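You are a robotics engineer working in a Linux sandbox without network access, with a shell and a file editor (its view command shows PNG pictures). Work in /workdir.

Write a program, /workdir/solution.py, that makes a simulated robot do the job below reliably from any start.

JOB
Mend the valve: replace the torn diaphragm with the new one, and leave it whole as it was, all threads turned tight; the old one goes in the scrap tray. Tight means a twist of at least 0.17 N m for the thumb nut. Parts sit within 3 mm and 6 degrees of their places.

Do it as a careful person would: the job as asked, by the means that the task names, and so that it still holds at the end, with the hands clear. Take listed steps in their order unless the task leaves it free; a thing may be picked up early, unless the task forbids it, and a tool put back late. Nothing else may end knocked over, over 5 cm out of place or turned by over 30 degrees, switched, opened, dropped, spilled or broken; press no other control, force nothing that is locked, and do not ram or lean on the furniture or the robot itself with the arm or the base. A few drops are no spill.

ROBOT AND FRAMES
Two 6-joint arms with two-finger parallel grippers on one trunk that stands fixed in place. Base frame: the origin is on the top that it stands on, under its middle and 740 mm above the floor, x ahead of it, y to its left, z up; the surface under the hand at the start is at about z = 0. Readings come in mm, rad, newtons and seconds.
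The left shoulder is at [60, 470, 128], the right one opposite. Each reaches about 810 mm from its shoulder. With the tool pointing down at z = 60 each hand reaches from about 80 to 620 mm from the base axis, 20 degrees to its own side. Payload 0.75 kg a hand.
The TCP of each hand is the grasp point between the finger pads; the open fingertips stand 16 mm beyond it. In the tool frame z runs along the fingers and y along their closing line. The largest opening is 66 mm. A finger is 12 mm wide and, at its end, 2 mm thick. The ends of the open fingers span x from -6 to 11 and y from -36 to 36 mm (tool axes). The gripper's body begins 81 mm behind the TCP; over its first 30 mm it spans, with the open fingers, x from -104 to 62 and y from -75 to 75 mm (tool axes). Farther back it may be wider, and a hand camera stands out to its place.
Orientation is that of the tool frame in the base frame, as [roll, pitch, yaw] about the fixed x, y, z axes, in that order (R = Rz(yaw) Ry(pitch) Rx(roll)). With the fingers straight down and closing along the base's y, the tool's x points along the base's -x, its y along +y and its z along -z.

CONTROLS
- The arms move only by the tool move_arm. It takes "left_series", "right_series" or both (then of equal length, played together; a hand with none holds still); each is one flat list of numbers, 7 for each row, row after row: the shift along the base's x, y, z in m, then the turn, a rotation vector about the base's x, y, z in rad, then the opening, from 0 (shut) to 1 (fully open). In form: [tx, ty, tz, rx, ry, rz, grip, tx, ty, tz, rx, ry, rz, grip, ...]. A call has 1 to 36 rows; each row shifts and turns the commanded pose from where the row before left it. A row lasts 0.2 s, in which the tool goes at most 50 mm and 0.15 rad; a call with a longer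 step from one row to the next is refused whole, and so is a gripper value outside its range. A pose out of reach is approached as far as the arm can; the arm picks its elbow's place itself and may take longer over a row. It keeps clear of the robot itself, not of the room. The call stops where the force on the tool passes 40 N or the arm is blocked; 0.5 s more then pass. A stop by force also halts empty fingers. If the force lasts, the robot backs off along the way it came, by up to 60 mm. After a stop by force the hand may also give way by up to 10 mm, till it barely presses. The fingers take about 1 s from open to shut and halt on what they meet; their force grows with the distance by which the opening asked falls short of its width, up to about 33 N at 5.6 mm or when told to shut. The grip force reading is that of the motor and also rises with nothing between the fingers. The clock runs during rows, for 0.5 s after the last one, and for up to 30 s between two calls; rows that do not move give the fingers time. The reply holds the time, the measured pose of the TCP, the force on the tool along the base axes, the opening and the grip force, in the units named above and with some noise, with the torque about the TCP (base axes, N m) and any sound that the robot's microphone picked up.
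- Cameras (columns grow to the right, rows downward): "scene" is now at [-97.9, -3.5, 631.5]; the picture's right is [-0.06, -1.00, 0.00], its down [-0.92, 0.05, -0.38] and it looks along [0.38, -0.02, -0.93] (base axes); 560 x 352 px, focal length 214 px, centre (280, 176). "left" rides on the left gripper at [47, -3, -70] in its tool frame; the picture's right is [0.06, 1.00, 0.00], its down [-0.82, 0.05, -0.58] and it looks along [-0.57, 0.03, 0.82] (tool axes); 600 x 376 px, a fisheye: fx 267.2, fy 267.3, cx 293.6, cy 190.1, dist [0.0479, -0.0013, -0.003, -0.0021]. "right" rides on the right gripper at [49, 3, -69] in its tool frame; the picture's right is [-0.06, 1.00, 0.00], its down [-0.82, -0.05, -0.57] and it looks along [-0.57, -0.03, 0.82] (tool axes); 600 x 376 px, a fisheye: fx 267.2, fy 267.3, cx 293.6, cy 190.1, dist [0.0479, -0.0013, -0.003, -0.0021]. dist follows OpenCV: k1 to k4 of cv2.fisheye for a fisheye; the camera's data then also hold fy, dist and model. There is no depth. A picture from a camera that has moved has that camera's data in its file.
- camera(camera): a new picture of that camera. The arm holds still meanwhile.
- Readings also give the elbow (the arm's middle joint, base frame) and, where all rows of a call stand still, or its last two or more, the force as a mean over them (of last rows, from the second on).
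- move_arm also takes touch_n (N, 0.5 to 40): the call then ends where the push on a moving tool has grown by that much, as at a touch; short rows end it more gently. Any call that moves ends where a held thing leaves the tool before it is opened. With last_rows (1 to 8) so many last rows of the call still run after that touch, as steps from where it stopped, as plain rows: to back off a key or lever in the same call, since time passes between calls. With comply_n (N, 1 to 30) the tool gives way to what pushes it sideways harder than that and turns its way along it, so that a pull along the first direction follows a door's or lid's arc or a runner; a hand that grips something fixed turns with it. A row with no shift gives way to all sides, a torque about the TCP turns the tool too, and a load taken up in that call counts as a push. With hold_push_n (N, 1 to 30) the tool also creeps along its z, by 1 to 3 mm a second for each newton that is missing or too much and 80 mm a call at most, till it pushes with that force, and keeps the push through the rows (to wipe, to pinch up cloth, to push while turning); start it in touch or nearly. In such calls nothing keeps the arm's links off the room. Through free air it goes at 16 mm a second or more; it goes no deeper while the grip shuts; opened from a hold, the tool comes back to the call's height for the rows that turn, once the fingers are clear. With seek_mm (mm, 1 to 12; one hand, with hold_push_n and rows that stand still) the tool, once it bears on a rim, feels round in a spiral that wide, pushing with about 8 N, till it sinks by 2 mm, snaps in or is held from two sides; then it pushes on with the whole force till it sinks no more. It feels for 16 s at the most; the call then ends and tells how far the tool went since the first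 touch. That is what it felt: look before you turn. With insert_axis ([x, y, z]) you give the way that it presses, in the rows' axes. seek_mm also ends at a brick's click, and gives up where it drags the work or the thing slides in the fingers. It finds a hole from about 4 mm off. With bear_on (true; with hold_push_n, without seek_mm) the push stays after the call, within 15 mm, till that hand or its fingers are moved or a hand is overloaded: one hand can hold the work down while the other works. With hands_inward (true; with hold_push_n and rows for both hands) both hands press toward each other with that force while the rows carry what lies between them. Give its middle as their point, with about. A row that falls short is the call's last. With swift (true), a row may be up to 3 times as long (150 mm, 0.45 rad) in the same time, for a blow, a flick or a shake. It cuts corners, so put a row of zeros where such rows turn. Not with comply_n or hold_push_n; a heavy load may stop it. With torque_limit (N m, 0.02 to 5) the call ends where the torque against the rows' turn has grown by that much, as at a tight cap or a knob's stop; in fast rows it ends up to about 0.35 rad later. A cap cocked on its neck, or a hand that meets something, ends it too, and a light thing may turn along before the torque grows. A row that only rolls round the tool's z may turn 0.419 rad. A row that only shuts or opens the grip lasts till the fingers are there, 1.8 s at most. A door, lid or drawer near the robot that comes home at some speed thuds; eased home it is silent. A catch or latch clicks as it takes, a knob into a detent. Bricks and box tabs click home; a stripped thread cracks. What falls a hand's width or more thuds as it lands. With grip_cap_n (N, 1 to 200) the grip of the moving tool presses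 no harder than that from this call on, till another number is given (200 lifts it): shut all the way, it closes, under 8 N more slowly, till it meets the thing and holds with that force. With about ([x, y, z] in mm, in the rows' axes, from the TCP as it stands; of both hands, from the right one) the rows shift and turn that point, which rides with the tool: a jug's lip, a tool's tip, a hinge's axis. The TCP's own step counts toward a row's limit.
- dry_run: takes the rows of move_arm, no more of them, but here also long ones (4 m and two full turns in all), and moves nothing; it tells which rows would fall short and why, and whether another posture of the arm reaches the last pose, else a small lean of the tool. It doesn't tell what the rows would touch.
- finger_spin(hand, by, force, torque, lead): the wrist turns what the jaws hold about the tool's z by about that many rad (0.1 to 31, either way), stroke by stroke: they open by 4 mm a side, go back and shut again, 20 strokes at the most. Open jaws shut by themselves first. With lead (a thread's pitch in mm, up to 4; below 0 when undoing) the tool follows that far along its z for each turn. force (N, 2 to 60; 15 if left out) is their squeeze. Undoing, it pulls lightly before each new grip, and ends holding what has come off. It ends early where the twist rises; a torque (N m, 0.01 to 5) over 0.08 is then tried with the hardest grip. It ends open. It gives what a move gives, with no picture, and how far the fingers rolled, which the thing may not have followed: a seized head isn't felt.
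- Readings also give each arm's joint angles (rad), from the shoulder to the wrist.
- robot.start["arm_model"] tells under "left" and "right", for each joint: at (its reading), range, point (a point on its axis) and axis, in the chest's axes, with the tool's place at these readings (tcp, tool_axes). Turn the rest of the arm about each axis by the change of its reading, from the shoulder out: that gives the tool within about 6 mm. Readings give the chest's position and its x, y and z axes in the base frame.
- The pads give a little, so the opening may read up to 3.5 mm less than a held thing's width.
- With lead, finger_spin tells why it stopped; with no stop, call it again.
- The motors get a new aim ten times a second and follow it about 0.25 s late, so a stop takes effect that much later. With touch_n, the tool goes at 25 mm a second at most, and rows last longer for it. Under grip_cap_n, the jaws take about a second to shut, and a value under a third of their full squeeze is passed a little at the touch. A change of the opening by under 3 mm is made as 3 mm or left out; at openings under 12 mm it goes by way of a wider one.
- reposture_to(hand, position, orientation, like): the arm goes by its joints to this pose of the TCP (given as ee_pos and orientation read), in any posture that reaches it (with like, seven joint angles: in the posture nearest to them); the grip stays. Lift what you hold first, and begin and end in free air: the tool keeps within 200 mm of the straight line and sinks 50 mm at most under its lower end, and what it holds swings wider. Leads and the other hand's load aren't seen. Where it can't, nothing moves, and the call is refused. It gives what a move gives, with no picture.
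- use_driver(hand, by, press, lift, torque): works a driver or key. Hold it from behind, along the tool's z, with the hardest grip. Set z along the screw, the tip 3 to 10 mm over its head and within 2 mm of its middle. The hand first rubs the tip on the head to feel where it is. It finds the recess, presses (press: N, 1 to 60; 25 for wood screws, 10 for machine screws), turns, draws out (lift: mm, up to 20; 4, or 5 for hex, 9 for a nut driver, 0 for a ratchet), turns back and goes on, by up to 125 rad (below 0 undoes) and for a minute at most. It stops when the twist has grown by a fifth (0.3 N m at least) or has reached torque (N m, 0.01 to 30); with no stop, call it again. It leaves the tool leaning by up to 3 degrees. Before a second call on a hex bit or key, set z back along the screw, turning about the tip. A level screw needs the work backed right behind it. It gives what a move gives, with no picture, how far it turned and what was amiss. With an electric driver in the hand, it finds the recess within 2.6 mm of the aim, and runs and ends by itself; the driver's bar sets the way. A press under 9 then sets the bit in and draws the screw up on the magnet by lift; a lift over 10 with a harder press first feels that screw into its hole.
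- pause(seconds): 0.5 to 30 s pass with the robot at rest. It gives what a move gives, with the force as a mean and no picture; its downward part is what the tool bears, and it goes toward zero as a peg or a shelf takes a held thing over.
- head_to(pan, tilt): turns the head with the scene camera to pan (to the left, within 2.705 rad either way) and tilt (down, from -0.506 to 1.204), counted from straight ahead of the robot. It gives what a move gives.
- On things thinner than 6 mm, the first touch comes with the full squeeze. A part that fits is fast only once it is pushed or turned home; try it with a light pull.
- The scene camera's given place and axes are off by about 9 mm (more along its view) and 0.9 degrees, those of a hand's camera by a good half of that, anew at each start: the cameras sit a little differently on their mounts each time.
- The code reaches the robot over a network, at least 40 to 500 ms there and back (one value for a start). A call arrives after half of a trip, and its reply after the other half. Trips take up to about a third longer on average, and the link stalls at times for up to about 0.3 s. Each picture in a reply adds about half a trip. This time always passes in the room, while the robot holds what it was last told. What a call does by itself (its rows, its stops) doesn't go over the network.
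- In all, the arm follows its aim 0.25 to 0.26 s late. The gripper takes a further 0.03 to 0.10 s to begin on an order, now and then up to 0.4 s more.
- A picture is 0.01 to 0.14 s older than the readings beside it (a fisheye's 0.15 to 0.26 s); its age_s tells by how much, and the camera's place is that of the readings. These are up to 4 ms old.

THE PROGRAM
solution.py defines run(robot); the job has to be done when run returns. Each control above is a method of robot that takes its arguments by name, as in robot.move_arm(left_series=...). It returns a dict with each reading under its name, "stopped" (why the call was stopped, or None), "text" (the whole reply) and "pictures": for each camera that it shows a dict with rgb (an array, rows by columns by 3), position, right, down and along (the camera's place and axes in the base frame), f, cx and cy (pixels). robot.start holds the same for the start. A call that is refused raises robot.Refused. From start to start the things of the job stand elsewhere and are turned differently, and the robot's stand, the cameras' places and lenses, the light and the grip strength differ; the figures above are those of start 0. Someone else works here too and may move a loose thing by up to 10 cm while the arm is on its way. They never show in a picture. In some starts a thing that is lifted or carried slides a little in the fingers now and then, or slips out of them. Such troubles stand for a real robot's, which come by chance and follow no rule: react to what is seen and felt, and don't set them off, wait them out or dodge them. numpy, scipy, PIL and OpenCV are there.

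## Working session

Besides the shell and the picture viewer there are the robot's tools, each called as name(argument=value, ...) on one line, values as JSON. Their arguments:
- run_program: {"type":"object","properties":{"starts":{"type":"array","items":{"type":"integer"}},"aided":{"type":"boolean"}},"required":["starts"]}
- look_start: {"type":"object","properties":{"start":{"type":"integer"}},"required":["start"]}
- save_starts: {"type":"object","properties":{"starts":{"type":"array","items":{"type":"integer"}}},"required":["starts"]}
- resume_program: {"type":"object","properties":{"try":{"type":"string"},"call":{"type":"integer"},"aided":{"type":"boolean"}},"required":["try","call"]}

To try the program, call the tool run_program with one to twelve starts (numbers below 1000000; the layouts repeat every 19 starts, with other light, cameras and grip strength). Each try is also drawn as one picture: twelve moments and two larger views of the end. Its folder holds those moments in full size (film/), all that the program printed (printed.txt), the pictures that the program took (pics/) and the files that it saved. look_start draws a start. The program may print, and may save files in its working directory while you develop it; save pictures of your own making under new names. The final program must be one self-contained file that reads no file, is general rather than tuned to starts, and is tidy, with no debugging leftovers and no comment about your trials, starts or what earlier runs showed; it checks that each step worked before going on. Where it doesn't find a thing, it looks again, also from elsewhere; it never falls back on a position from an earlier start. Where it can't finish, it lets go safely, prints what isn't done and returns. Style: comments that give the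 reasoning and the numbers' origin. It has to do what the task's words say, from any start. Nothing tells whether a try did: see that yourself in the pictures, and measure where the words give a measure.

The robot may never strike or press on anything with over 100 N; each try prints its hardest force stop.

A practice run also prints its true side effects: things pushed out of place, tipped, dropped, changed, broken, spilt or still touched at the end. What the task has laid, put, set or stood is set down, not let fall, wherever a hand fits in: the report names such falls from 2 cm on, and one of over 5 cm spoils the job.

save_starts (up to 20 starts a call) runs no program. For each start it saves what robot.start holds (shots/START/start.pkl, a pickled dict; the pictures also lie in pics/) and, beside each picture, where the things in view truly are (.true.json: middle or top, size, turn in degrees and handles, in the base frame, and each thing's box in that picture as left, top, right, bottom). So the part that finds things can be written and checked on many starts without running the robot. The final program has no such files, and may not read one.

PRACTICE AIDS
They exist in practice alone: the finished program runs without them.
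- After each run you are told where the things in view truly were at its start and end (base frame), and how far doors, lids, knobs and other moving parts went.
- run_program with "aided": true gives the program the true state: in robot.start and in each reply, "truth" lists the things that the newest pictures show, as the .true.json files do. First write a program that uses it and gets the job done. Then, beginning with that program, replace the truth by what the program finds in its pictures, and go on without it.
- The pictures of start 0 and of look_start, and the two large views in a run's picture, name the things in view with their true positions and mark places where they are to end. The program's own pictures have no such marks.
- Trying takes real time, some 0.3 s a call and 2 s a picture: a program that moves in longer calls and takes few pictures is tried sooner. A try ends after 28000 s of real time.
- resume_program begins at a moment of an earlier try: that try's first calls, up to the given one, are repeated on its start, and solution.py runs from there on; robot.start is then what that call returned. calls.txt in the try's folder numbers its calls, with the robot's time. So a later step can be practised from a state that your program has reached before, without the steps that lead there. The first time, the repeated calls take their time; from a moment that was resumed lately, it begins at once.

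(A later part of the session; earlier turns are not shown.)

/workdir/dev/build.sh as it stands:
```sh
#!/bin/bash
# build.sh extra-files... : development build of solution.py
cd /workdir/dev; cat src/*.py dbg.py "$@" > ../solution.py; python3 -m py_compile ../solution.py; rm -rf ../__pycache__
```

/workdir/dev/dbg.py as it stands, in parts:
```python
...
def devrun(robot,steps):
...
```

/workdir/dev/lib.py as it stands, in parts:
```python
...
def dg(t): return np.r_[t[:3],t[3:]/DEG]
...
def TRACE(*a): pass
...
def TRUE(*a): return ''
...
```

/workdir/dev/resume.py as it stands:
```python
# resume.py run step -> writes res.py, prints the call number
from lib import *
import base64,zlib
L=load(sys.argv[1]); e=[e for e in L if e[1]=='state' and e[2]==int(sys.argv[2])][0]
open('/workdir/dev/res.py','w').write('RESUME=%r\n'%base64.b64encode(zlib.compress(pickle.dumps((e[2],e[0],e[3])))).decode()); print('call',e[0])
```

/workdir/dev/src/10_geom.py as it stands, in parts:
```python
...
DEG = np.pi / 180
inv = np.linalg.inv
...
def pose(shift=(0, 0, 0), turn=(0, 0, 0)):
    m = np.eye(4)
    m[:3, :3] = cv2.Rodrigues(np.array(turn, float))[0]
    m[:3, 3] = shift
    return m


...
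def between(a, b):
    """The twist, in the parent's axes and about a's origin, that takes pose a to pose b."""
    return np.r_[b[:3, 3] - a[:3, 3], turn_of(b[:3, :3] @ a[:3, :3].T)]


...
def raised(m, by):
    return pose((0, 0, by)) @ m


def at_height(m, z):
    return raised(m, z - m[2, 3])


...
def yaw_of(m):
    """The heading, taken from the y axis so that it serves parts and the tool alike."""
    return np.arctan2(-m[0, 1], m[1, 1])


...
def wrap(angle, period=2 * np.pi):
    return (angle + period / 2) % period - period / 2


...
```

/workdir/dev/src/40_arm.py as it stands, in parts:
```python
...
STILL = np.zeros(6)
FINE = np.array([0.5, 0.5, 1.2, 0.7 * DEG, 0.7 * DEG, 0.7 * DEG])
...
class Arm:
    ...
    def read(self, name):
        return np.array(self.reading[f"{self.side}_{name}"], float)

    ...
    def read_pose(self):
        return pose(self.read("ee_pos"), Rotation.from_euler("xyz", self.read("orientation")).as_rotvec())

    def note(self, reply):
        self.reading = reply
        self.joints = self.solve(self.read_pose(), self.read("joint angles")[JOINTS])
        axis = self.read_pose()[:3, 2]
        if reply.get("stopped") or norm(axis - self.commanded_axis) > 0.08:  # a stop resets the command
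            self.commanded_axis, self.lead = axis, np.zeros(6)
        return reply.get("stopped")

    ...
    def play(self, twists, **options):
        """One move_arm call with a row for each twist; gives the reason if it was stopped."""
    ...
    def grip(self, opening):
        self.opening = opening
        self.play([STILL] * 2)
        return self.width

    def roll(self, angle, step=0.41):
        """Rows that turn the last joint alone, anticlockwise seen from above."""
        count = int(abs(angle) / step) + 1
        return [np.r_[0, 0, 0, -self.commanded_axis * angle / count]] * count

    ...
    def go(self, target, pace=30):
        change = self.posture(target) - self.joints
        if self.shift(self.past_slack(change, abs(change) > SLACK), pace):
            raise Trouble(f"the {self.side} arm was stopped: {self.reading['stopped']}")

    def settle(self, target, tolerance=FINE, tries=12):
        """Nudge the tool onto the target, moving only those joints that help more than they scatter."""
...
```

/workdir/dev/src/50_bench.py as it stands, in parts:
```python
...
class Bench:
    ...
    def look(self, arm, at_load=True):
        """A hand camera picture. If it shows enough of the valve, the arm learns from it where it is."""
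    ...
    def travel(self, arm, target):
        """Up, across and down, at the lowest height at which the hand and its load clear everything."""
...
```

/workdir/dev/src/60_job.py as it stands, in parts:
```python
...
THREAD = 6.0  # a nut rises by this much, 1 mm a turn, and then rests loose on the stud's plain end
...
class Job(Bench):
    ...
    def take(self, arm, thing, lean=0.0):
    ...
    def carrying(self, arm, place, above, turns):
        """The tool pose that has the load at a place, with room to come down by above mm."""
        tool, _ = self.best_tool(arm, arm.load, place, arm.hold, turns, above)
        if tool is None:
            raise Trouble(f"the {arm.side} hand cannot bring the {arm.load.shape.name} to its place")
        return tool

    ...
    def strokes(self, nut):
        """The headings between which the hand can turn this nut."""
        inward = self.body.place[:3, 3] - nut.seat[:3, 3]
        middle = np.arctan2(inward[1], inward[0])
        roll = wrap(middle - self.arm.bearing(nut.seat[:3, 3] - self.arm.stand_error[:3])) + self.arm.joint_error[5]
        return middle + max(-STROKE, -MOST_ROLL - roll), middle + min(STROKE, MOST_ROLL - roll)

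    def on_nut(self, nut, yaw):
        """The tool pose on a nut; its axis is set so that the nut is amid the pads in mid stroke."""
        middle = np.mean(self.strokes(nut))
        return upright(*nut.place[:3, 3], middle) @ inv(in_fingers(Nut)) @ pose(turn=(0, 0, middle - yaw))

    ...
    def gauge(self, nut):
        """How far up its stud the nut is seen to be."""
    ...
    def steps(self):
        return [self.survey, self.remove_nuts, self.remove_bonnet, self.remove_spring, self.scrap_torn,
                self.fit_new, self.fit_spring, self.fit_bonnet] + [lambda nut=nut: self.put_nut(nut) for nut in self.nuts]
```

```bash
cd /workdir/runs && grep -v "^.*settle\|carrier\|lower\|travel" 017_start0/trace.txt | sed 's/  */ /g' | cut -c1-170 | head -110
```

```text
[800 0s] === STEP 10 <lambda> cpu 0.378
[805 1078s] aim left [ 0.61 -0.03 0.63 0.13 0.33 -0.19] 0.88 150
[809 1081s] aim left [ 0.34 0.03 0.18 0.37 0.22 -0.21] 0.889 72
[809 1081s] gauge 84.008 84.688 0.946 TRUE [302.0, 142.0, 92.0] yaw 125.0 tilt 0 mine [302.5 141.6 91.5]
[810 1083s] stroke 84.688 -87.361 [-2.49 -1.37 0.34] 23.6 [-2.4 4.8 2.1] 0.03
[812 1088s] stroke 84.0 -87.071 [-2.7 -1.76 1.06] 23.8 [-0.2 1.9 -0.4] 0.04
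[814 1091s] stroke 83.758 -87.297 [-2.39 -1.47 1.53] 23.8 [-1.3 0.9 -0.4] 0.01
[816 1095s] stroke 83.516 -87.126 [-3.1 -1.56 1.49] 23.2 [ 2.7 -1.6 0.4] 0.0
[819 1098s] aim left [-0.64 0.06 1.13 0.42 -0.22 0.22] 0.792 72
[819 1098s] gauge 83.274 84.701 0.927 TRUE [302.0, 142.0, 91.0] yaw 150.0 tilt 0 mine [302.2 141.8 90.8]
[820 1100s] stroke 84.701 -86.845 [-1.76 -1.62 1.93] 22.1 [ 0.3 0.3 -0.4] 0.03
[822 1103s] stroke 84.0 -87.078 [-1.76 -1.62 1.23] 22.2 [0.1 1.2 0.2] 0.0
[824 1107s] stroke 83.758 -87.074 [-1.55 -1.62 1.31] 22.2 [-0.8 2.8 -0.6] 0.07
[826 1110s] stroke 83.516 -87.184 [-1.65 -1.73 1.17] 22.2 [ 0.9 1.3 -0.6] 0.01
[829 1113s] aim left [-0.57 0.46 0.85 0.15 -0.22 0.06] 0.806 72
[829 1113s] gauge 83.274 84.277 0.891 TRUE [302.0, 142.0, 90.0] yaw 161.0 tilt 0 mine [302.2 141.8 90.8]
[830 1115s] stroke 84.277 -87.122 [-0.88 -1.88 1.37] 22.2 [-0.1 1.8 -0.8] 0.05
[832 1119s] stroke 84.0 -86.771 [-1.39 -2.08 1.89] 22.3 [1.2 1.3 0.6] -0.01
[834 1122s] stroke 83.759 -87.115 [-2. -2.28 1.75] 22.3 [ 4.8 -4.8 -2.3] 0.01
[838 1129s] stroke 83.517 -87.001 [ 1.22 -2.14 -0.14] 22.5 [-3.4 3.2 0.8] 0.02
[841 1132s] aim left [ 1.04 -0.24 -1.11 -0.23 0.5 -0.18] 0.903 72
[841 1132s] gauge 83.275 82.413 0.911 TRUE [302.0, 142.0, 89.0] yaw 162.0 tilt 0 mine [302.2 141.8 90.8]
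[842 1134s] stroke 82.413 -87.181 [-1.24 -1.91 0.28] 22.2 [-1.9 2.8 -1.1] 0.02
[844 1138s] stroke 82.171 -87.181 [-2.66 -2.41 -0.26] 22.2 [ 1.3 -0.4 -2.1] 0.02
[848 1143s] stroke 81.928 -86.833 [-2.42 -2.25 0.37] 22.3 [ 1.1 -1. -0.6] 0.06
[850 1147s] stroke 81.687 -86.945 [-2.62 -2.06 0.54] 22.3 [ 3.7 -4. -3.3] 0.03
[853 1150s] aim left [-0.55 0.28 1.27 0.37 -0.34 0.11] 0.806 72
[853 1150s] gauge 81.446 82.254 0.911 TRUE [302.0, 142.0, 88.0] yaw 162.0 tilt 0 mine [302.2 141.8 88.9]
[855 1153s] stroke 82.254 -87.125 [-0.69 -2.41 -0.13] 22.2 [ 1.5 1. -2.7] -0.01
[857 1157s] stroke 82.012 -86.954 [-1.29 -2.31 -0.36] 22.2 [ 2. 1. -0.6] 0.01
[859 1160s] stroke 81.77 -87.183 [-0.89 -2.41 -0.71] 22.2 [ 0.3 2.8 -0.2] 0.04
[861 1164s] stroke 81.528 -87.182 [-0.8 -2.31 -0.55] 22.2 [ 1.8 1.9 -0.3] 0.02
[864 1166s] aim left [-0.2 -0.36 -0.09 0.12 -0.19 0.1 ] 0.819 72
[864 1166s] gauge 81.286 81.177 0.904 TRUE [302.0, 142.0, 87.0] yaw 161.0 tilt 0 mine [302.2 141.8 88.8]
[865 1168s] stroke 81.177 -87.194 [ 0.01 -2.05 -1.12] 22.2 [ 0.8 2.1 -1.1] 0.04
[867 1172s] stroke 80.935 -87.08 [ 0.01 -2.15 -1.56] 23.8 [ 0.5 3. -0.1] 0.05
[869 1176s] stroke 80.693 -86.966 [-0.59 -2.05 -1.6 ] 23.8 [ 0.8 2.7 -1.3] 0.02
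[871 1179s] stroke 80.452 -86.738 [-1.8 -1.86 -1.83] 22.2 [ 2.1 -1. -5.4] 0.01
[874 1182s] aim left [ 0.25 0.16 -1.2 -0.41 0.2 -0.09] 0.904 74
[874 1182s] gauge 80.211 79.659 0.922 TRUE [302.0, 142.0, 86.0] yaw -157.0 tilt 0 mine [302.2 141.8 87.7]
[875 1184s] stroke 79.659 -85.457 [-0.74 -2.11 -1.54] 22.2 [-0.5 1.8 0.7] 0.24
[877 1188s] stroke 79.421 -84.659 [ 5.94 -1.21 -1.79] 23.7 [-6.2 5.4 0.4] 0.46
[881 1194s] stroke 79.186 -85.586 [-13.55 -2.71 -0.45] 16.6 [12.2 -8.3 0.1] 0.09
[885 1201s] stroke 78.948 -80.874 [ 9.71 -0.45 1.88] 21.6 [-5.7 9.1 11.5] 1.0
[887 1204s] reply move_arm {'stopped': 'stopped in row 1 (left hand): the arm was blocked (hand on something outside); the commanded pose is now the measured one'}
[888 1204s] gauge 78.724 79.002 0.792 TRUE [302.0, 142.0, 85.0] yaw 92.0 tilt 0 mine [302.2 141.8 86.2]
[888 1204s] === STEP 11 <lambda> cpu 2.115
[889 1206s] reply move_arm {'stopped': 'stopped in row 4 (left hand): the arm was blocked (hand on something outside); the commanded pose is now the measured one'}
[892 1210s] reply move_arm {'stopped': 'stopped in row 3 (left hand): the held thing left the tool; the commanded pose is now the measured one'}
[915 1237s] [[-1.28 -1.34 -1.39 -1.45 -1.5 -1.57 -1.62 -1.68 -1.74 -1.8 ]
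 [-0.02 -0.04 0.08 0.05 0.07 0.04 0.04 0.08 0.02 0.03]
 [ 0. 0. 0. 0. 0. 0. 0. 0. 0. 0. ]] TRUE [302.0, 142.0, 85.0] yaw 100.0 tilt 0 mine [302.2 141.8 86.5]
[920 1246s] gauge 79.002 79.149 0.76 TRUE [302.0, 142.0, 85.0] yaw 100.0 tilt 0 mine [302.2 141.8 86.5]
[936 1264s] [[-0.03 -0.09 -0.15 -0.21 -0.27 -0.33 -0.38 -0.44 -0.5 -0.56]
 [ 0.16 0.23 0.25 0.17 0.21 0.22 0.28 0.28 0.3 0.31]
 [23.1 23.1 23.1 23.1 23.1 23.1 23.2 23.2 23.2 23.6 ]] TRUE [302.0, 142.0, 85.0] yaw 92.0 tilt 0 mine [302.2 141.8 86.6]
[941 1268s] aim left [ 0.34 -0.32 -1.44 -0.16 0.22 -0.15] 0.824 73
[941 1268s] gauge 79.149 78.391 0.891 TRUE [302.0, 142.0, 85.0] yaw 91.0 tilt 0 mine [302.2 141.8 86.6]
[942 1270s] === END
```

```bash
cd /workdir/dev && cat > x3.py <<'EOF'
def ty(job,nut): return float(TRUE(nut).split('yaw')[1].split()[0])
def exp2(job):
    arm=job.arm; nut=job.nuts[0]; end,start=job.strokes(nut); nut.fitted=False; nut.place=at_height(nut.seat,78.4); arm.opening=31
    arm.note(job.robot.start); arm.commanded_axis=arm.read_pose()[:3,2]; job.look(arm)
    for k in range(3):
        arm.settle(job.on_nut(nut,start), FINE * (2, 2, 1.2, 2, 2, 2))
        arm.grip(0); log=[]; n=0; t0=arm.tool
        for n in range(1,26):
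            arm.play(arm.roll(-0.06)+[STILL]*2); F=arm.read('wrist_force'); r=(nut.place-arm.tool)[:3,3]/1000
            tq=arm.read('wrist_torque')[2]
            TRACE(wrap(yaw_of(arm.tool)-start)/DEG,ty(job,nut),'tq',tq,'about nut',tq-np.cross(r,F)[2],arm.width,(inv(arm.tool)@nut.place)[:3,3],F)
            if tq>0.45: break
        arm.play(arm.roll(0.03)); arm.grip(31); arm.play(arm.roll(0.06*n-0.03)); job.gauge(nut)
        if n<25: break
    arm.go(raised(arm.tool,40),10)
def run(robot): devrun(robot,lambda job:job.steps()[:10]+[lambda: exp2(job)])
EOF
./build.sh res.py x3.py
```

```text
(no output)
```

resume_program(try="017_start0", call=874, aided=true)

```text
start 0: the program ran to its end; ended at 1295 s after 99 calls; force stops 1, the hardest at 49 N; side effects: none; picture: runs/018_start0/film.png
truly, at the start (base frame, mm): new diaphragm middle [143.0, 216.0, 12.0], turned 10.0 degrees; valve bonnet middle [260.0, 100.0, 106.0], turned -90.0 degrees; thumb nut middle [218.0, 142.0, 85.0], turned -90.0 degrees; thumb nut middle [302.0, 142.0, 85.0], turned -90.0 degrees; thumb nut middle [218.0, 58.0, 85.0], turned -90.0 degrees; thumb nut middle [302.0, 58.0, 85.0], turned -90.0 degrees; scrap tray top [227.0, -143.0, 4.0], turned -54.0 degrees; leaflet middle [495.0, 97.0, 133.0], turned -92.0 degrees
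truly, at the end (base frame, mm): valve bonnet middle [260.0, 101.0, 107.0], turned -90.0 degrees; thumb nut middle [201.0, 306.0, 8.0], turned 52.0 degrees; thumb nut middle [302.0, 142.0, 85.0], turned 87.0 degrees; thumb nut middle [218.0, 58.0, 92.0], turned -111.0 degrees; thumb nut middle [124.0, 123.0, 8.0], turned -60.0 degrees; torn diaphragm middle [232.0, -146.0, 16.0], turned 96.0 degrees; scrap tray top [228.0, -146.0, 4.0], turned -54.0 degrees; leaflet middle [495.0, 97.0, 133.0], turned -92.0 degrees; scrap tray middle [228.0, -146.0, 11.0], turned -54.0 degrees
```

```bash
cd /workdir/runs && grep -v "^.*settle\|carrier\|lower\|travel" 018_start0/trace.txt | sed 's/  */ /g' | cut -d' ' -f3- | cut -c1-170 | head -70
```

```text
=== STEP 10 <lambda> cpu 0.552
aim left [-0.39 -2.32 -0.27 1.47 -0.39 -0.14] 0.877 71
-2.684 -160.0 tq 0.03 about nut 0.03 22.2 [ 2.21 -1.05 24.29] [-1. 3.1 1. ]
-6.41 -164.0 tq 0.04 about nut 0.04 22.2 [ 2.17 -1.06 24.3 ] [-0.5 1.9 0.9]
-9.677 -167.0 tq 0.05 about nut 0.05 22.2 [ 2.15 -1.11 24.31] [-0.4 2.5 1.3]
-13.287 -171.0 tq 0.02 about nut 0.02 22.2 [ 2.11 -1.12 24.22] [-0.6 2.4 2.2]
-16.95 -174.0 tq 0.01 about nut 0.007 22.2 [ 2.05 -1.17 24.24] [-2.3 4.1 2.1]
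-19.872 -177.0 tq 0.05 about nut 0.048 22.2 [ 2. -1.21 24.23] [-1.3 3.4 -0.4]
-23.882 179.0 tq 0.01 about nut 0.007 22.2 [ 2.01 -1.17 24.15] [-1.8 4.6 1.3]
-26.976 176.0 tq 0.06 about nut 0.057 22.2 [ 1.83 -1.24 24.15] [-2. 5.1 4.3]
-30.467 172.0 tq 0.04 about nut 0.038 22.1 [ 2.01 -1.29 23.97] [-1.3 4.1 1.3]
-33.447 169.0 tq 0.03 about nut 0.026 22.1 [ 1.92 -1.37 23.96] [-2. 3.1 0.5]
-37.283 165.0 tq 0.04 about nut 0.037 22.1 [ 1.87 -1.35 23.88] [-1.4 3.5 1.8]
-40.551 162.0 tq 0.04 about nut 0.037 22.1 [ 1.77 -1.38 23.87] [-1.5 3.8 1. ]
-44.157 158.0 tq 0.01 about nut 0.006 22.1 [ 1.78 -1.4 23.89] [-2.1 4.7 0.5]
-47.253 155.0 tq 0.05 about nut 0.046 22.1 [ 1.67 -1.41 23.89] [-1.8 3.6 1.3]
-51.15 151.0 tq 0.02 about nut 0.016 22.1 [ 1.66 -1.37 23.9 ] [-1.8 4.7 1.9]
-54.479 148.0 tq 0.03 about nut 0.026 22.1 [ 1.51 -1.38 23.8 ] [-2.2 3.7 1.8]
-57.687 145.0 tq 0.0 about nut -0.006 22.1 [ 1.45 -1.3 23.8 ] [-2.8 6.3 1. ]
-61.585 141.0 tq 0.03 about nut 0.028 22.1 [ 1.39 -1.32 23.81] [-0.7 3.6 0.5]
-64.677 138.0 tq 0.01 about nut 0.006 22.1 [ 1.21 -1.4 24.02] [-2.5 5. 1.1]
-68.347 134.0 tq -0.01 about nut -0.013 22.1 [ 1.23 -1.33 24.02] [-1.7 4.4 1.3]
-70.811 132.0 tq 0.11 about nut 0.106 22.1 [ 1.16 -1.34 24.02] [-2.4 4.8 0.4]
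-74.61 128.0 tq 0.16 about nut 0.157 22.1 [ 1.04 -1.16 23.92] [-1.7 3.9 0.7]
-77.584 125.0 tq 0.15 about nut 0.146 22.1 [ 0.93 -1.21 23.91] [-2.9 5.4 0. ]
-80.802 122.0 tq 0.17 about nut 0.167 22.1 [ 0.95 -1.17 23.92] [-2.3 4.5 3.1]
-84.067 119.0 tq 0.2 about nut 0.197 22.1 [ 0.88 -1.13 23.93] [-2.2 6.2 0.6]
aim left [-0.35 0.45 1.68 0.88 -0.27 0.27] 0.822 73
gauge 78.4 78.674 0.944 TRUE [302.0, 142.0, 86.0] yaw 118.0 tilt 0 mine [302.2 141.8 85.9]
-1.168 116.0 tq 0.16 about nut 0.159 22.5 [ 0.47 -0.58 22.33] [ 4.9 -4.8 -0.5]
-4.55 113.0 tq 0.22 about nut 0.219 22.5 [ 0.32 -0.6 22.33] [ 5.2 -3.5 0.3]
-7.588 110.0 tq 0.24 about nut 0.239 22.5 [ 0.3 -0.58 22.33] [ 4.2 -3.9 1. ]
-11.368 106.0 tq 0.25 about nut 0.249 22.5 [ 0.32 -0.58 22.35] [ 3.8 -2.8 -0.5]
-14.229 103.0 tq 0.24 about nut 0.237 22.6 [ 0.25 -0.52 22.38] [ 4.2 -6.1 0.2]
-17.668 101.0 tq 0.28 about nut 0.277 22.6 [ 0.1 -0.5 22.38] [ 5.5 -4.7 -0.6]
-21.278 98.0 tq 0.27 about nut 0.265 22.8 [-0.18 -0.36 22.19] [ 5.3 -4.7 0.5]
-24.889 96.0 tq 0.25 about nut 0.243 22.9 [-0.4 -0.32 22.31] [ 6.2 -5.6 -0.7]
-28.155 93.0 tq 0.3 about nut 0.291 22.9 [-0.62 -0.27 22.22] [ 6.5 -5.3 0.6]
-31.594 91.0 tq 0.28 about nut 0.268 23.1 [-0.78 -0.47 22.43] [ 7. -6.2 -1.4]
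-34.974 90.0 tq 0.28 about nut 0.263 23.2 [-1.16 -0.5 22.45] [ 6.8 -6.8 -1.8]
-38.182 89.0 tq 0.3 about nut 0.278 23.4 [-1.75 -0.13 22.46] [ 7. -7. -1.2]
-41.962 88.0 tq 0.28 about nut 0.25 23.6 [-2.38 -0.12 22.47] [ 8.6 -6.2 -1.5]
-45.515 87.0 tq 0.19 about nut 0.15 23.4 [-3.21 -0.45 22.48] [ 8.6 -7.1 -3.6]
-49.98 87.0 tq 0.1 about nut 0.045 22.8 [-4.37 -0.78 22.4 ] [10.1 -7. -3.8]
-53.243 87.0 tq 0.02 about nut -0.053 22.3 [-5.15 -0.76 22.72] [10.4 -9. -8.8]
-56.167 87.0 tq 0.1 about nut 0.023 22.1 [-5.91 -1.07 22.92] [10.3 -8.5 -4. ]
-58.969 87.0 tq 0.18 about nut 0.096 21.8 [-6.32 -1.01 23.09] [10.5 -8.7 -8. ]
-62.065 87.0 tq 0.32 about nut 0.207 21.8 [-6.88 -0.81 23.28] [ 13. -11. -8.6]
-65.561 87.0 tq 0.31 about nut 0.216 21.8 [-7.39 -0.51 23.71] [10.9 -8.4 -8.7]
-69.859 87.0 tq 0.13 about nut 0.047 21.1 [-8.13 -0.55 23.93] [11.4 -6.4 -6.2]
-74.158 87.0 tq -0.04 about nut -0.182 19.3 [-9.37 -1.09 24.71] [ 15.6 -11.5 -12.5]
reply move_arm {'stopped': 'stopped in row 3 (left hand): the held thing left the tool; the commanded pose is now the measured one'}
-76.874 88.0 tq -0.01 about nut -0.02 0.0 [-15.48 0.55 27.49] [ 0.8 -0.4 -0.3]
-79.964 88.0 tq -0.01 about nut -0.001 0.0 [-15. 0.94 27.55] [-0.1 0.6 0.1]
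-83.577 88.0 tq 0.03 about nut 0.02 0.0 [-15.22 1.31 27.61] [ 0.6 -0.5 -0.1]
aim left [-0.8 -0.09 0.49 0.55 -0.48 0.13] 0.92 72
gauge 78.674 78.983 0.971 TRUE [302.0, 142.0, 85.0] yaw 88.0 tilt 0 mine [302.2 141.8 86.2]
reply move_arm {'stopped': 'stopped in row 1 (left hand): the force on the tool passed its limit at 49 N (the readings are from after the stop); the commanded pose is now
-2.244 88.0 tq 0.02 about nut 0.055 0.0 [-16.74 -0.61 25.99] [-2.1 1.2 -0.5]
-5.742 88.0 tq -0.04 about nut -0.025 0.0 [-15.84 -0.89 26.3 ] [-0.8 1. 0.3]
-9.227 88.0 tq 0.01 about nut 0.038 0.0 [-15.65 0.4 26.34] [-1.8 0.7 -0.6]
-12.718 88.0 tq -0.01 about nut 0.012 0.0 [-15.52 1.32 26.34] [-1.2 1.7 0.1]
-16.151 88.0 tq 0.01 about nut 0.035 0.0 [-15.37 2.35 26.34] [-1.5 1.4 0.7]
-19.527 88.0 tq -0.02 about nut -0.006 0.0 [-15.04 3.34 26.37] [-1. -0.1 0.3]
-23.018 88.0 tq -0.01 about nut 0.0 0.0 [-15.08 4.09 26.38] [-0.4 1.5 0.2]
-26.399 88.0 tq -0.01 about nut 0.002 0.0 [-14.78 5.02 26.38] [-0.7 0.8 0.5]
-29.778 88.0 tq -0.02 about nut 0.008 0.0 [-14.47 5.88 26.38] [-1.7 1.4 0. ]
-33.341 88.0 tq 0.02 about nut 0.04 0.0 [-13.97 6.22 27. ] [-0.9 2.1 0. ]
-36.837 88.0 tq -0.01 about nut -0.0 0.0 [-14.35 6.9 26.98] [-0.8 -0.5 0. ]
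-39.991 88.0 tq 0.02 about nut 0.033 0.0 [-13.87 7.73 26.99] [-0.7 0.7 0.6]
```

```bash
cd /workdir/dev
cat > x3.py <<'EOF'
def exp2(job):
    arm=job.arm; nut=job.nuts[1]; seat=raised(nut.seat,THREAD); job.take(arm,nut)
    turn=np.mean(job.strokes(nut))-yaw_of(seat@inv(arm.hold))
    for k in range(10):
        tool=job.carrying(arm,seat,22,(turn,)); place=tool@arm.hold
        job.travel(arm,raised(tool,22)@pose((-15,0,0))); job.look(arm)
        aside=(1+k*.2)*np.array([np.cos(2.4*k),np.sin(2.4*k),0]); ready=pose(aside)@raised(place,9.5)
        arm.go(raised(ready,2)@inv(arm.hold),10); arm.settle(ready@inv(arm.hold),1.5*FINE)
        TRACE('BEFORE',dg(between(place,nut.place)))
        arm.play([STILL]*2,hold_push_n=5,seek_mm=4)
        TRACE('AFTER',dg(between(place,nut.place)),arm.read('wrist_force'),TRUE(nut))
        arm.go(raised(arm.tool,20),5)
def run(robot): devrun(robot,lambda job:job.steps()[:9]+[lambda: exp2(job)])
EOF
python3 resume.py 016_start0 9; ./build.sh res.py x3.py
```

```text
call 738
```

resume_program(try="016_start0", call=738, aided=true)

```text
start 0: the program ran to its end; ended at 1196 s after 105 calls; force stops 0; side effects: valve nut2 is still touched; picture: runs/019_start0/film.png
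truly, at the start (base frame, mm): new diaphragm middle [143.0, 216.0, 12.0], turned 10.0 degrees; valve bonnet middle [260.0, 100.0, 106.0], turned -90.0 degrees; thumb nut middle [218.0, 142.0, 85.0], turned -90.0 degrees; thumb nut middle [302.0, 142.0, 85.0], turned -90.0 degrees; thumb nut middle [218.0, 58.0, 85.0], turned -90.0 degrees; thumb nut middle [302.0, 58.0, 85.0], turned -90.0 degrees; scrap tray top [227.0, -143.0, 4.0], turned -54.0 degrees; leaflet middle [495.0, 97.0, 133.0], turned -92.0 degrees
truly, at the end (base frame, mm): valve bonnet middle [259.0, 100.0, 106.0], turned -90.0 degrees; thumb nut middle [201.0, 306.0, 8.0], turned 52.0 degrees; thumb nut middle [302.0, 142.0, 92.0], turned 125.0 degrees; thumb nut middle [218.0, 58.0, 106.0], turned -113.0 degrees; thumb nut middle [124.0, 123.0, 8.0], turned -60.0 degrees; torn diaphragm middle [232.0, -146.0, 16.0], turned 96.0 degrees; scrap tray top [228.0, -146.0, 4.0], turned -54.0 degrees; scrap tray middle [228.0, -146.0, 11.0], turned -54.0 degrees; leaflet middle [495.0, 97.0, 133.0], turned -92.0 degrees
```

```bash
cd /workdir/runs && grep  "BEFORE\|AFTER\|reply\|hold\|Error" 019_start0/trace.txt | sed 's/  */ /g' | cut -c1-200 | head -70
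```

```text
[748 1018s] hold thumb nut [-1.37 0.06 -0.8 0. -1. -0. ] 0.644 [ 1.56 0.06 23.1 ]
[752 1023s] hold thumb nut [ 0.21 -0. -0.58 -0.25 0.73 -0. ] 0.8 [ 1.77 0.06 22.52]
[758 1030s] BEFORE [ 1.09 -0.09 9.4 0.25 -0.13 0.13]
[759 1035s] reply move_arm {'stopped': 'stopped in row 2 (left hand): it sank and bears again, or is held from two sides; the commanded pose is now the measured one', 'the left tool went since the fir
[759 1035s] AFTER [ 1.01 0.74 -1.41 -0.06 -0.24 0.07] [-0.5 -0.1 6.8] TRUE [218.0, 58.0, 91.0] yaw -112.0 tilt 0 mine [218.8 58.9 90.1]
[764 1040s] hold thumb nut [ 0.33 -0.07 -0.4 0.03 0.86 -0. ] 0.826 [ 2.09 -0.01 22.12]
[766 1043s] BEFORE [-0.27 0.71 9.73 0.11 -0.35 -0.11]
[767 1048s] reply move_arm {'stopped': 'stopped in row 2 (left hand): it sank and bears again, or is held from two sides; the commanded pose is now the measured one', 'the left tool went since the fir
[767 1048s] AFTER [ 1.31 0.8 -0.49 -0.05 -0.37 -0.06] [-0.2 -0.9 0.1] TRUE [218.0, 58.0, 92.0] yaw -112.0 tilt 0 mine [219.1 59. 91. ]
[772 1053s] hold thumb nut [-0.11 0.02 0.24 -0.18 1.45 0. ] 0.826 [ 1.99 0. 22.36]
[776 1058s] BEFORE [-0.09 -0.58 7.73 0.32 -0.14 -0.1 ]
[777 1076s] reply move_arm {'the left tool went since the first touch': [0.2, -0.2, -0.2]}
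[777 1076s] AFTER [ 1.14 0.37 -0.48 0.29 -0.1 -0.92] [-2.7 4.5 8.3] TRUE [218.0, 58.0, 92.0] yaw -113.0 tilt 1 mine [218.9 58.5 91. ]
[782 1081s] hold thumb nut [ 0.22 0.03 2.73 0.18 3.67 -0.02] 0.911 [ 2.21 0.04 25.09]
[785 1084s] BEFORE [ 0.54 1.46 8.68 -0.17 0.09 0.06]
[786 1102s] reply move_arm {'the left tool went since the first touch': [0.1, 0.4, -0.2]}
[786 1102s] AFTER [ 0.84 -0.3 -0.14 -0.71 -0.26 0.04] [-2. 2. 8.7] TRUE [218.0, 58.0, 92.0] yaw -112.0 tilt 1 mine [218.6 58. 91.4]
[791 1108s] hold thumb nut [ 0.11 -0.03 -0.38 0.11 0.38 -0.01] 0.909 [ 2.32 0. 24.7 ]
[793 1110s] BEFORE [-1.6 -0.52 8.88 0.21 -0.15 -0.12]
[794 1116s] reply move_arm {'stopped': 'stopped in row 2 (left hand): it sank and bears again, or is held from two sides; the commanded pose is now the measured one', 'the left tool went since the fir
[794 1116s] AFTER [ 0.16 -0.34 -0.35 0.02 -0.37 0.01] [-1.4 -0.7 4.3] TRUE [218.0, 58.0, 92.0] yaw -112.0 tilt 0 mine [217.9 57.8 91.2]
[799 1121s] hold thumb nut [ 0. -0.01 -0.45 0.03 0.06 -0. ] 0.911 [ 2.32 -0.01 24.25]
[802 1124s] BEFORE [ 1.39 -1.26 10.14 0.1 0.06 -0.12]
[803 1132s] reply move_arm {'stopped': 'stopped in row 2 (left hand): it sank and bears again, or is held from two sides; the commanded pose is now the measured one', 'the left tool went since the fir
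[803 1132s] AFTER [-0.15 -0.49 0.23 -0.36 -0.2 0.27] [ 0.7 -2.7 0.8] TRUE [218.0, 58.0, 92.0] yaw -112.0 tilt 0 mine [217.6 57.7 91.7]
[808 1138s] hold thumb nut [-0.13 -0.08 0. 0.28 -0.23 -0.03] 0.87 [ 2.19 -0.09 24.26]
[811 1141s] BEFORE [-0.74 2.65 8.63 -0.05 -0.02 0.08]
[812 1146s] reply move_arm {'stopped': 'stopped in row 2 (left hand): it sank and bears again, or is held from two sides; the commanded pose is now the measured one', 'the left tool went since the fir
[812 1146s] AFTER [-0.39 -0.65 1.63 -0.7 -0.05 0.05] [0.2 0.6 5.5] TRUE [218.0, 58.0, 92.0] yaw -112.0 tilt 0 mine [217.4 57.6 93.1]
[817 1152s] hold thumb nut [ 0.28 -0.01 0.02 0.01 -0.22 -0. ] 0.884 [ 2.47 -0.09 24.28]
[820 1155s] BEFORE [-1.11 -2.62 8.64 -0.36 -0.13 -0.05]
[821 1159s] reply move_arm {'stopped': 'stopped in row 2 (left hand): it sank and bears again, or is held from two sides; the commanded pose is now the measured one', 'the left tool went since the fir
[821 1159s] AFTER [-0.21 -0.33 0.7 -0.08 -0.25 -0.29] [-1.2 1.1 6.7] TRUE [218.0, 58.0, 92.0] yaw -112.0 tilt 0 mine [217.6 57.9 92.2]
[826 1164s] hold thumb nut [ 0.07 -0.02 0.06 -0.02 0.33 0. ] 0.87 [ 2.54 -0.11 24.34]
[828 1167s] BEFORE [ 2.35 0.33 10.28 0.12 0.05 -0.01]
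[829 1175s] reply move_arm {'stopped': 'stopped in row 2 (left hand): it sank and bears again, or is held from two sides; the commanded pose is now the measured one', 'the left tool went since the fir
[829 1175s] AFTER [ 0.31 -0.45 0.25 -0.54 -0.7 0.68] [-0.6 1. 1.8] TRUE [218.0, 58.0, 92.0] yaw -112.0 tilt 0 mine [218. 57.8 91.8]
[834 1180s] hold thumb nut [-0.15 -0.01 0.02 0.21 -0.33 -0.02] 0.935 [ 2.39 -0.12 24.36]
[841 1187s] BEFORE [-2.64 1.77 9.21 0.43 0.16 -0.24]
[842 1194s] reply move_arm {'stopped': 'stopped in row 2 (left hand): it sank and bears again, or is held from two sides; the commanded pose is now the measured one', 'the left tool went since the fir
[842 1194s] AFTER [ 0.29 0.09 -0.12 0.34 0.23 -0.32] [-0.2 -1.2 1.2] TRUE [218.0, 58.0, 92.0] yaw -113.0 tilt 0 mine [218.1 58.2 91.4]
```

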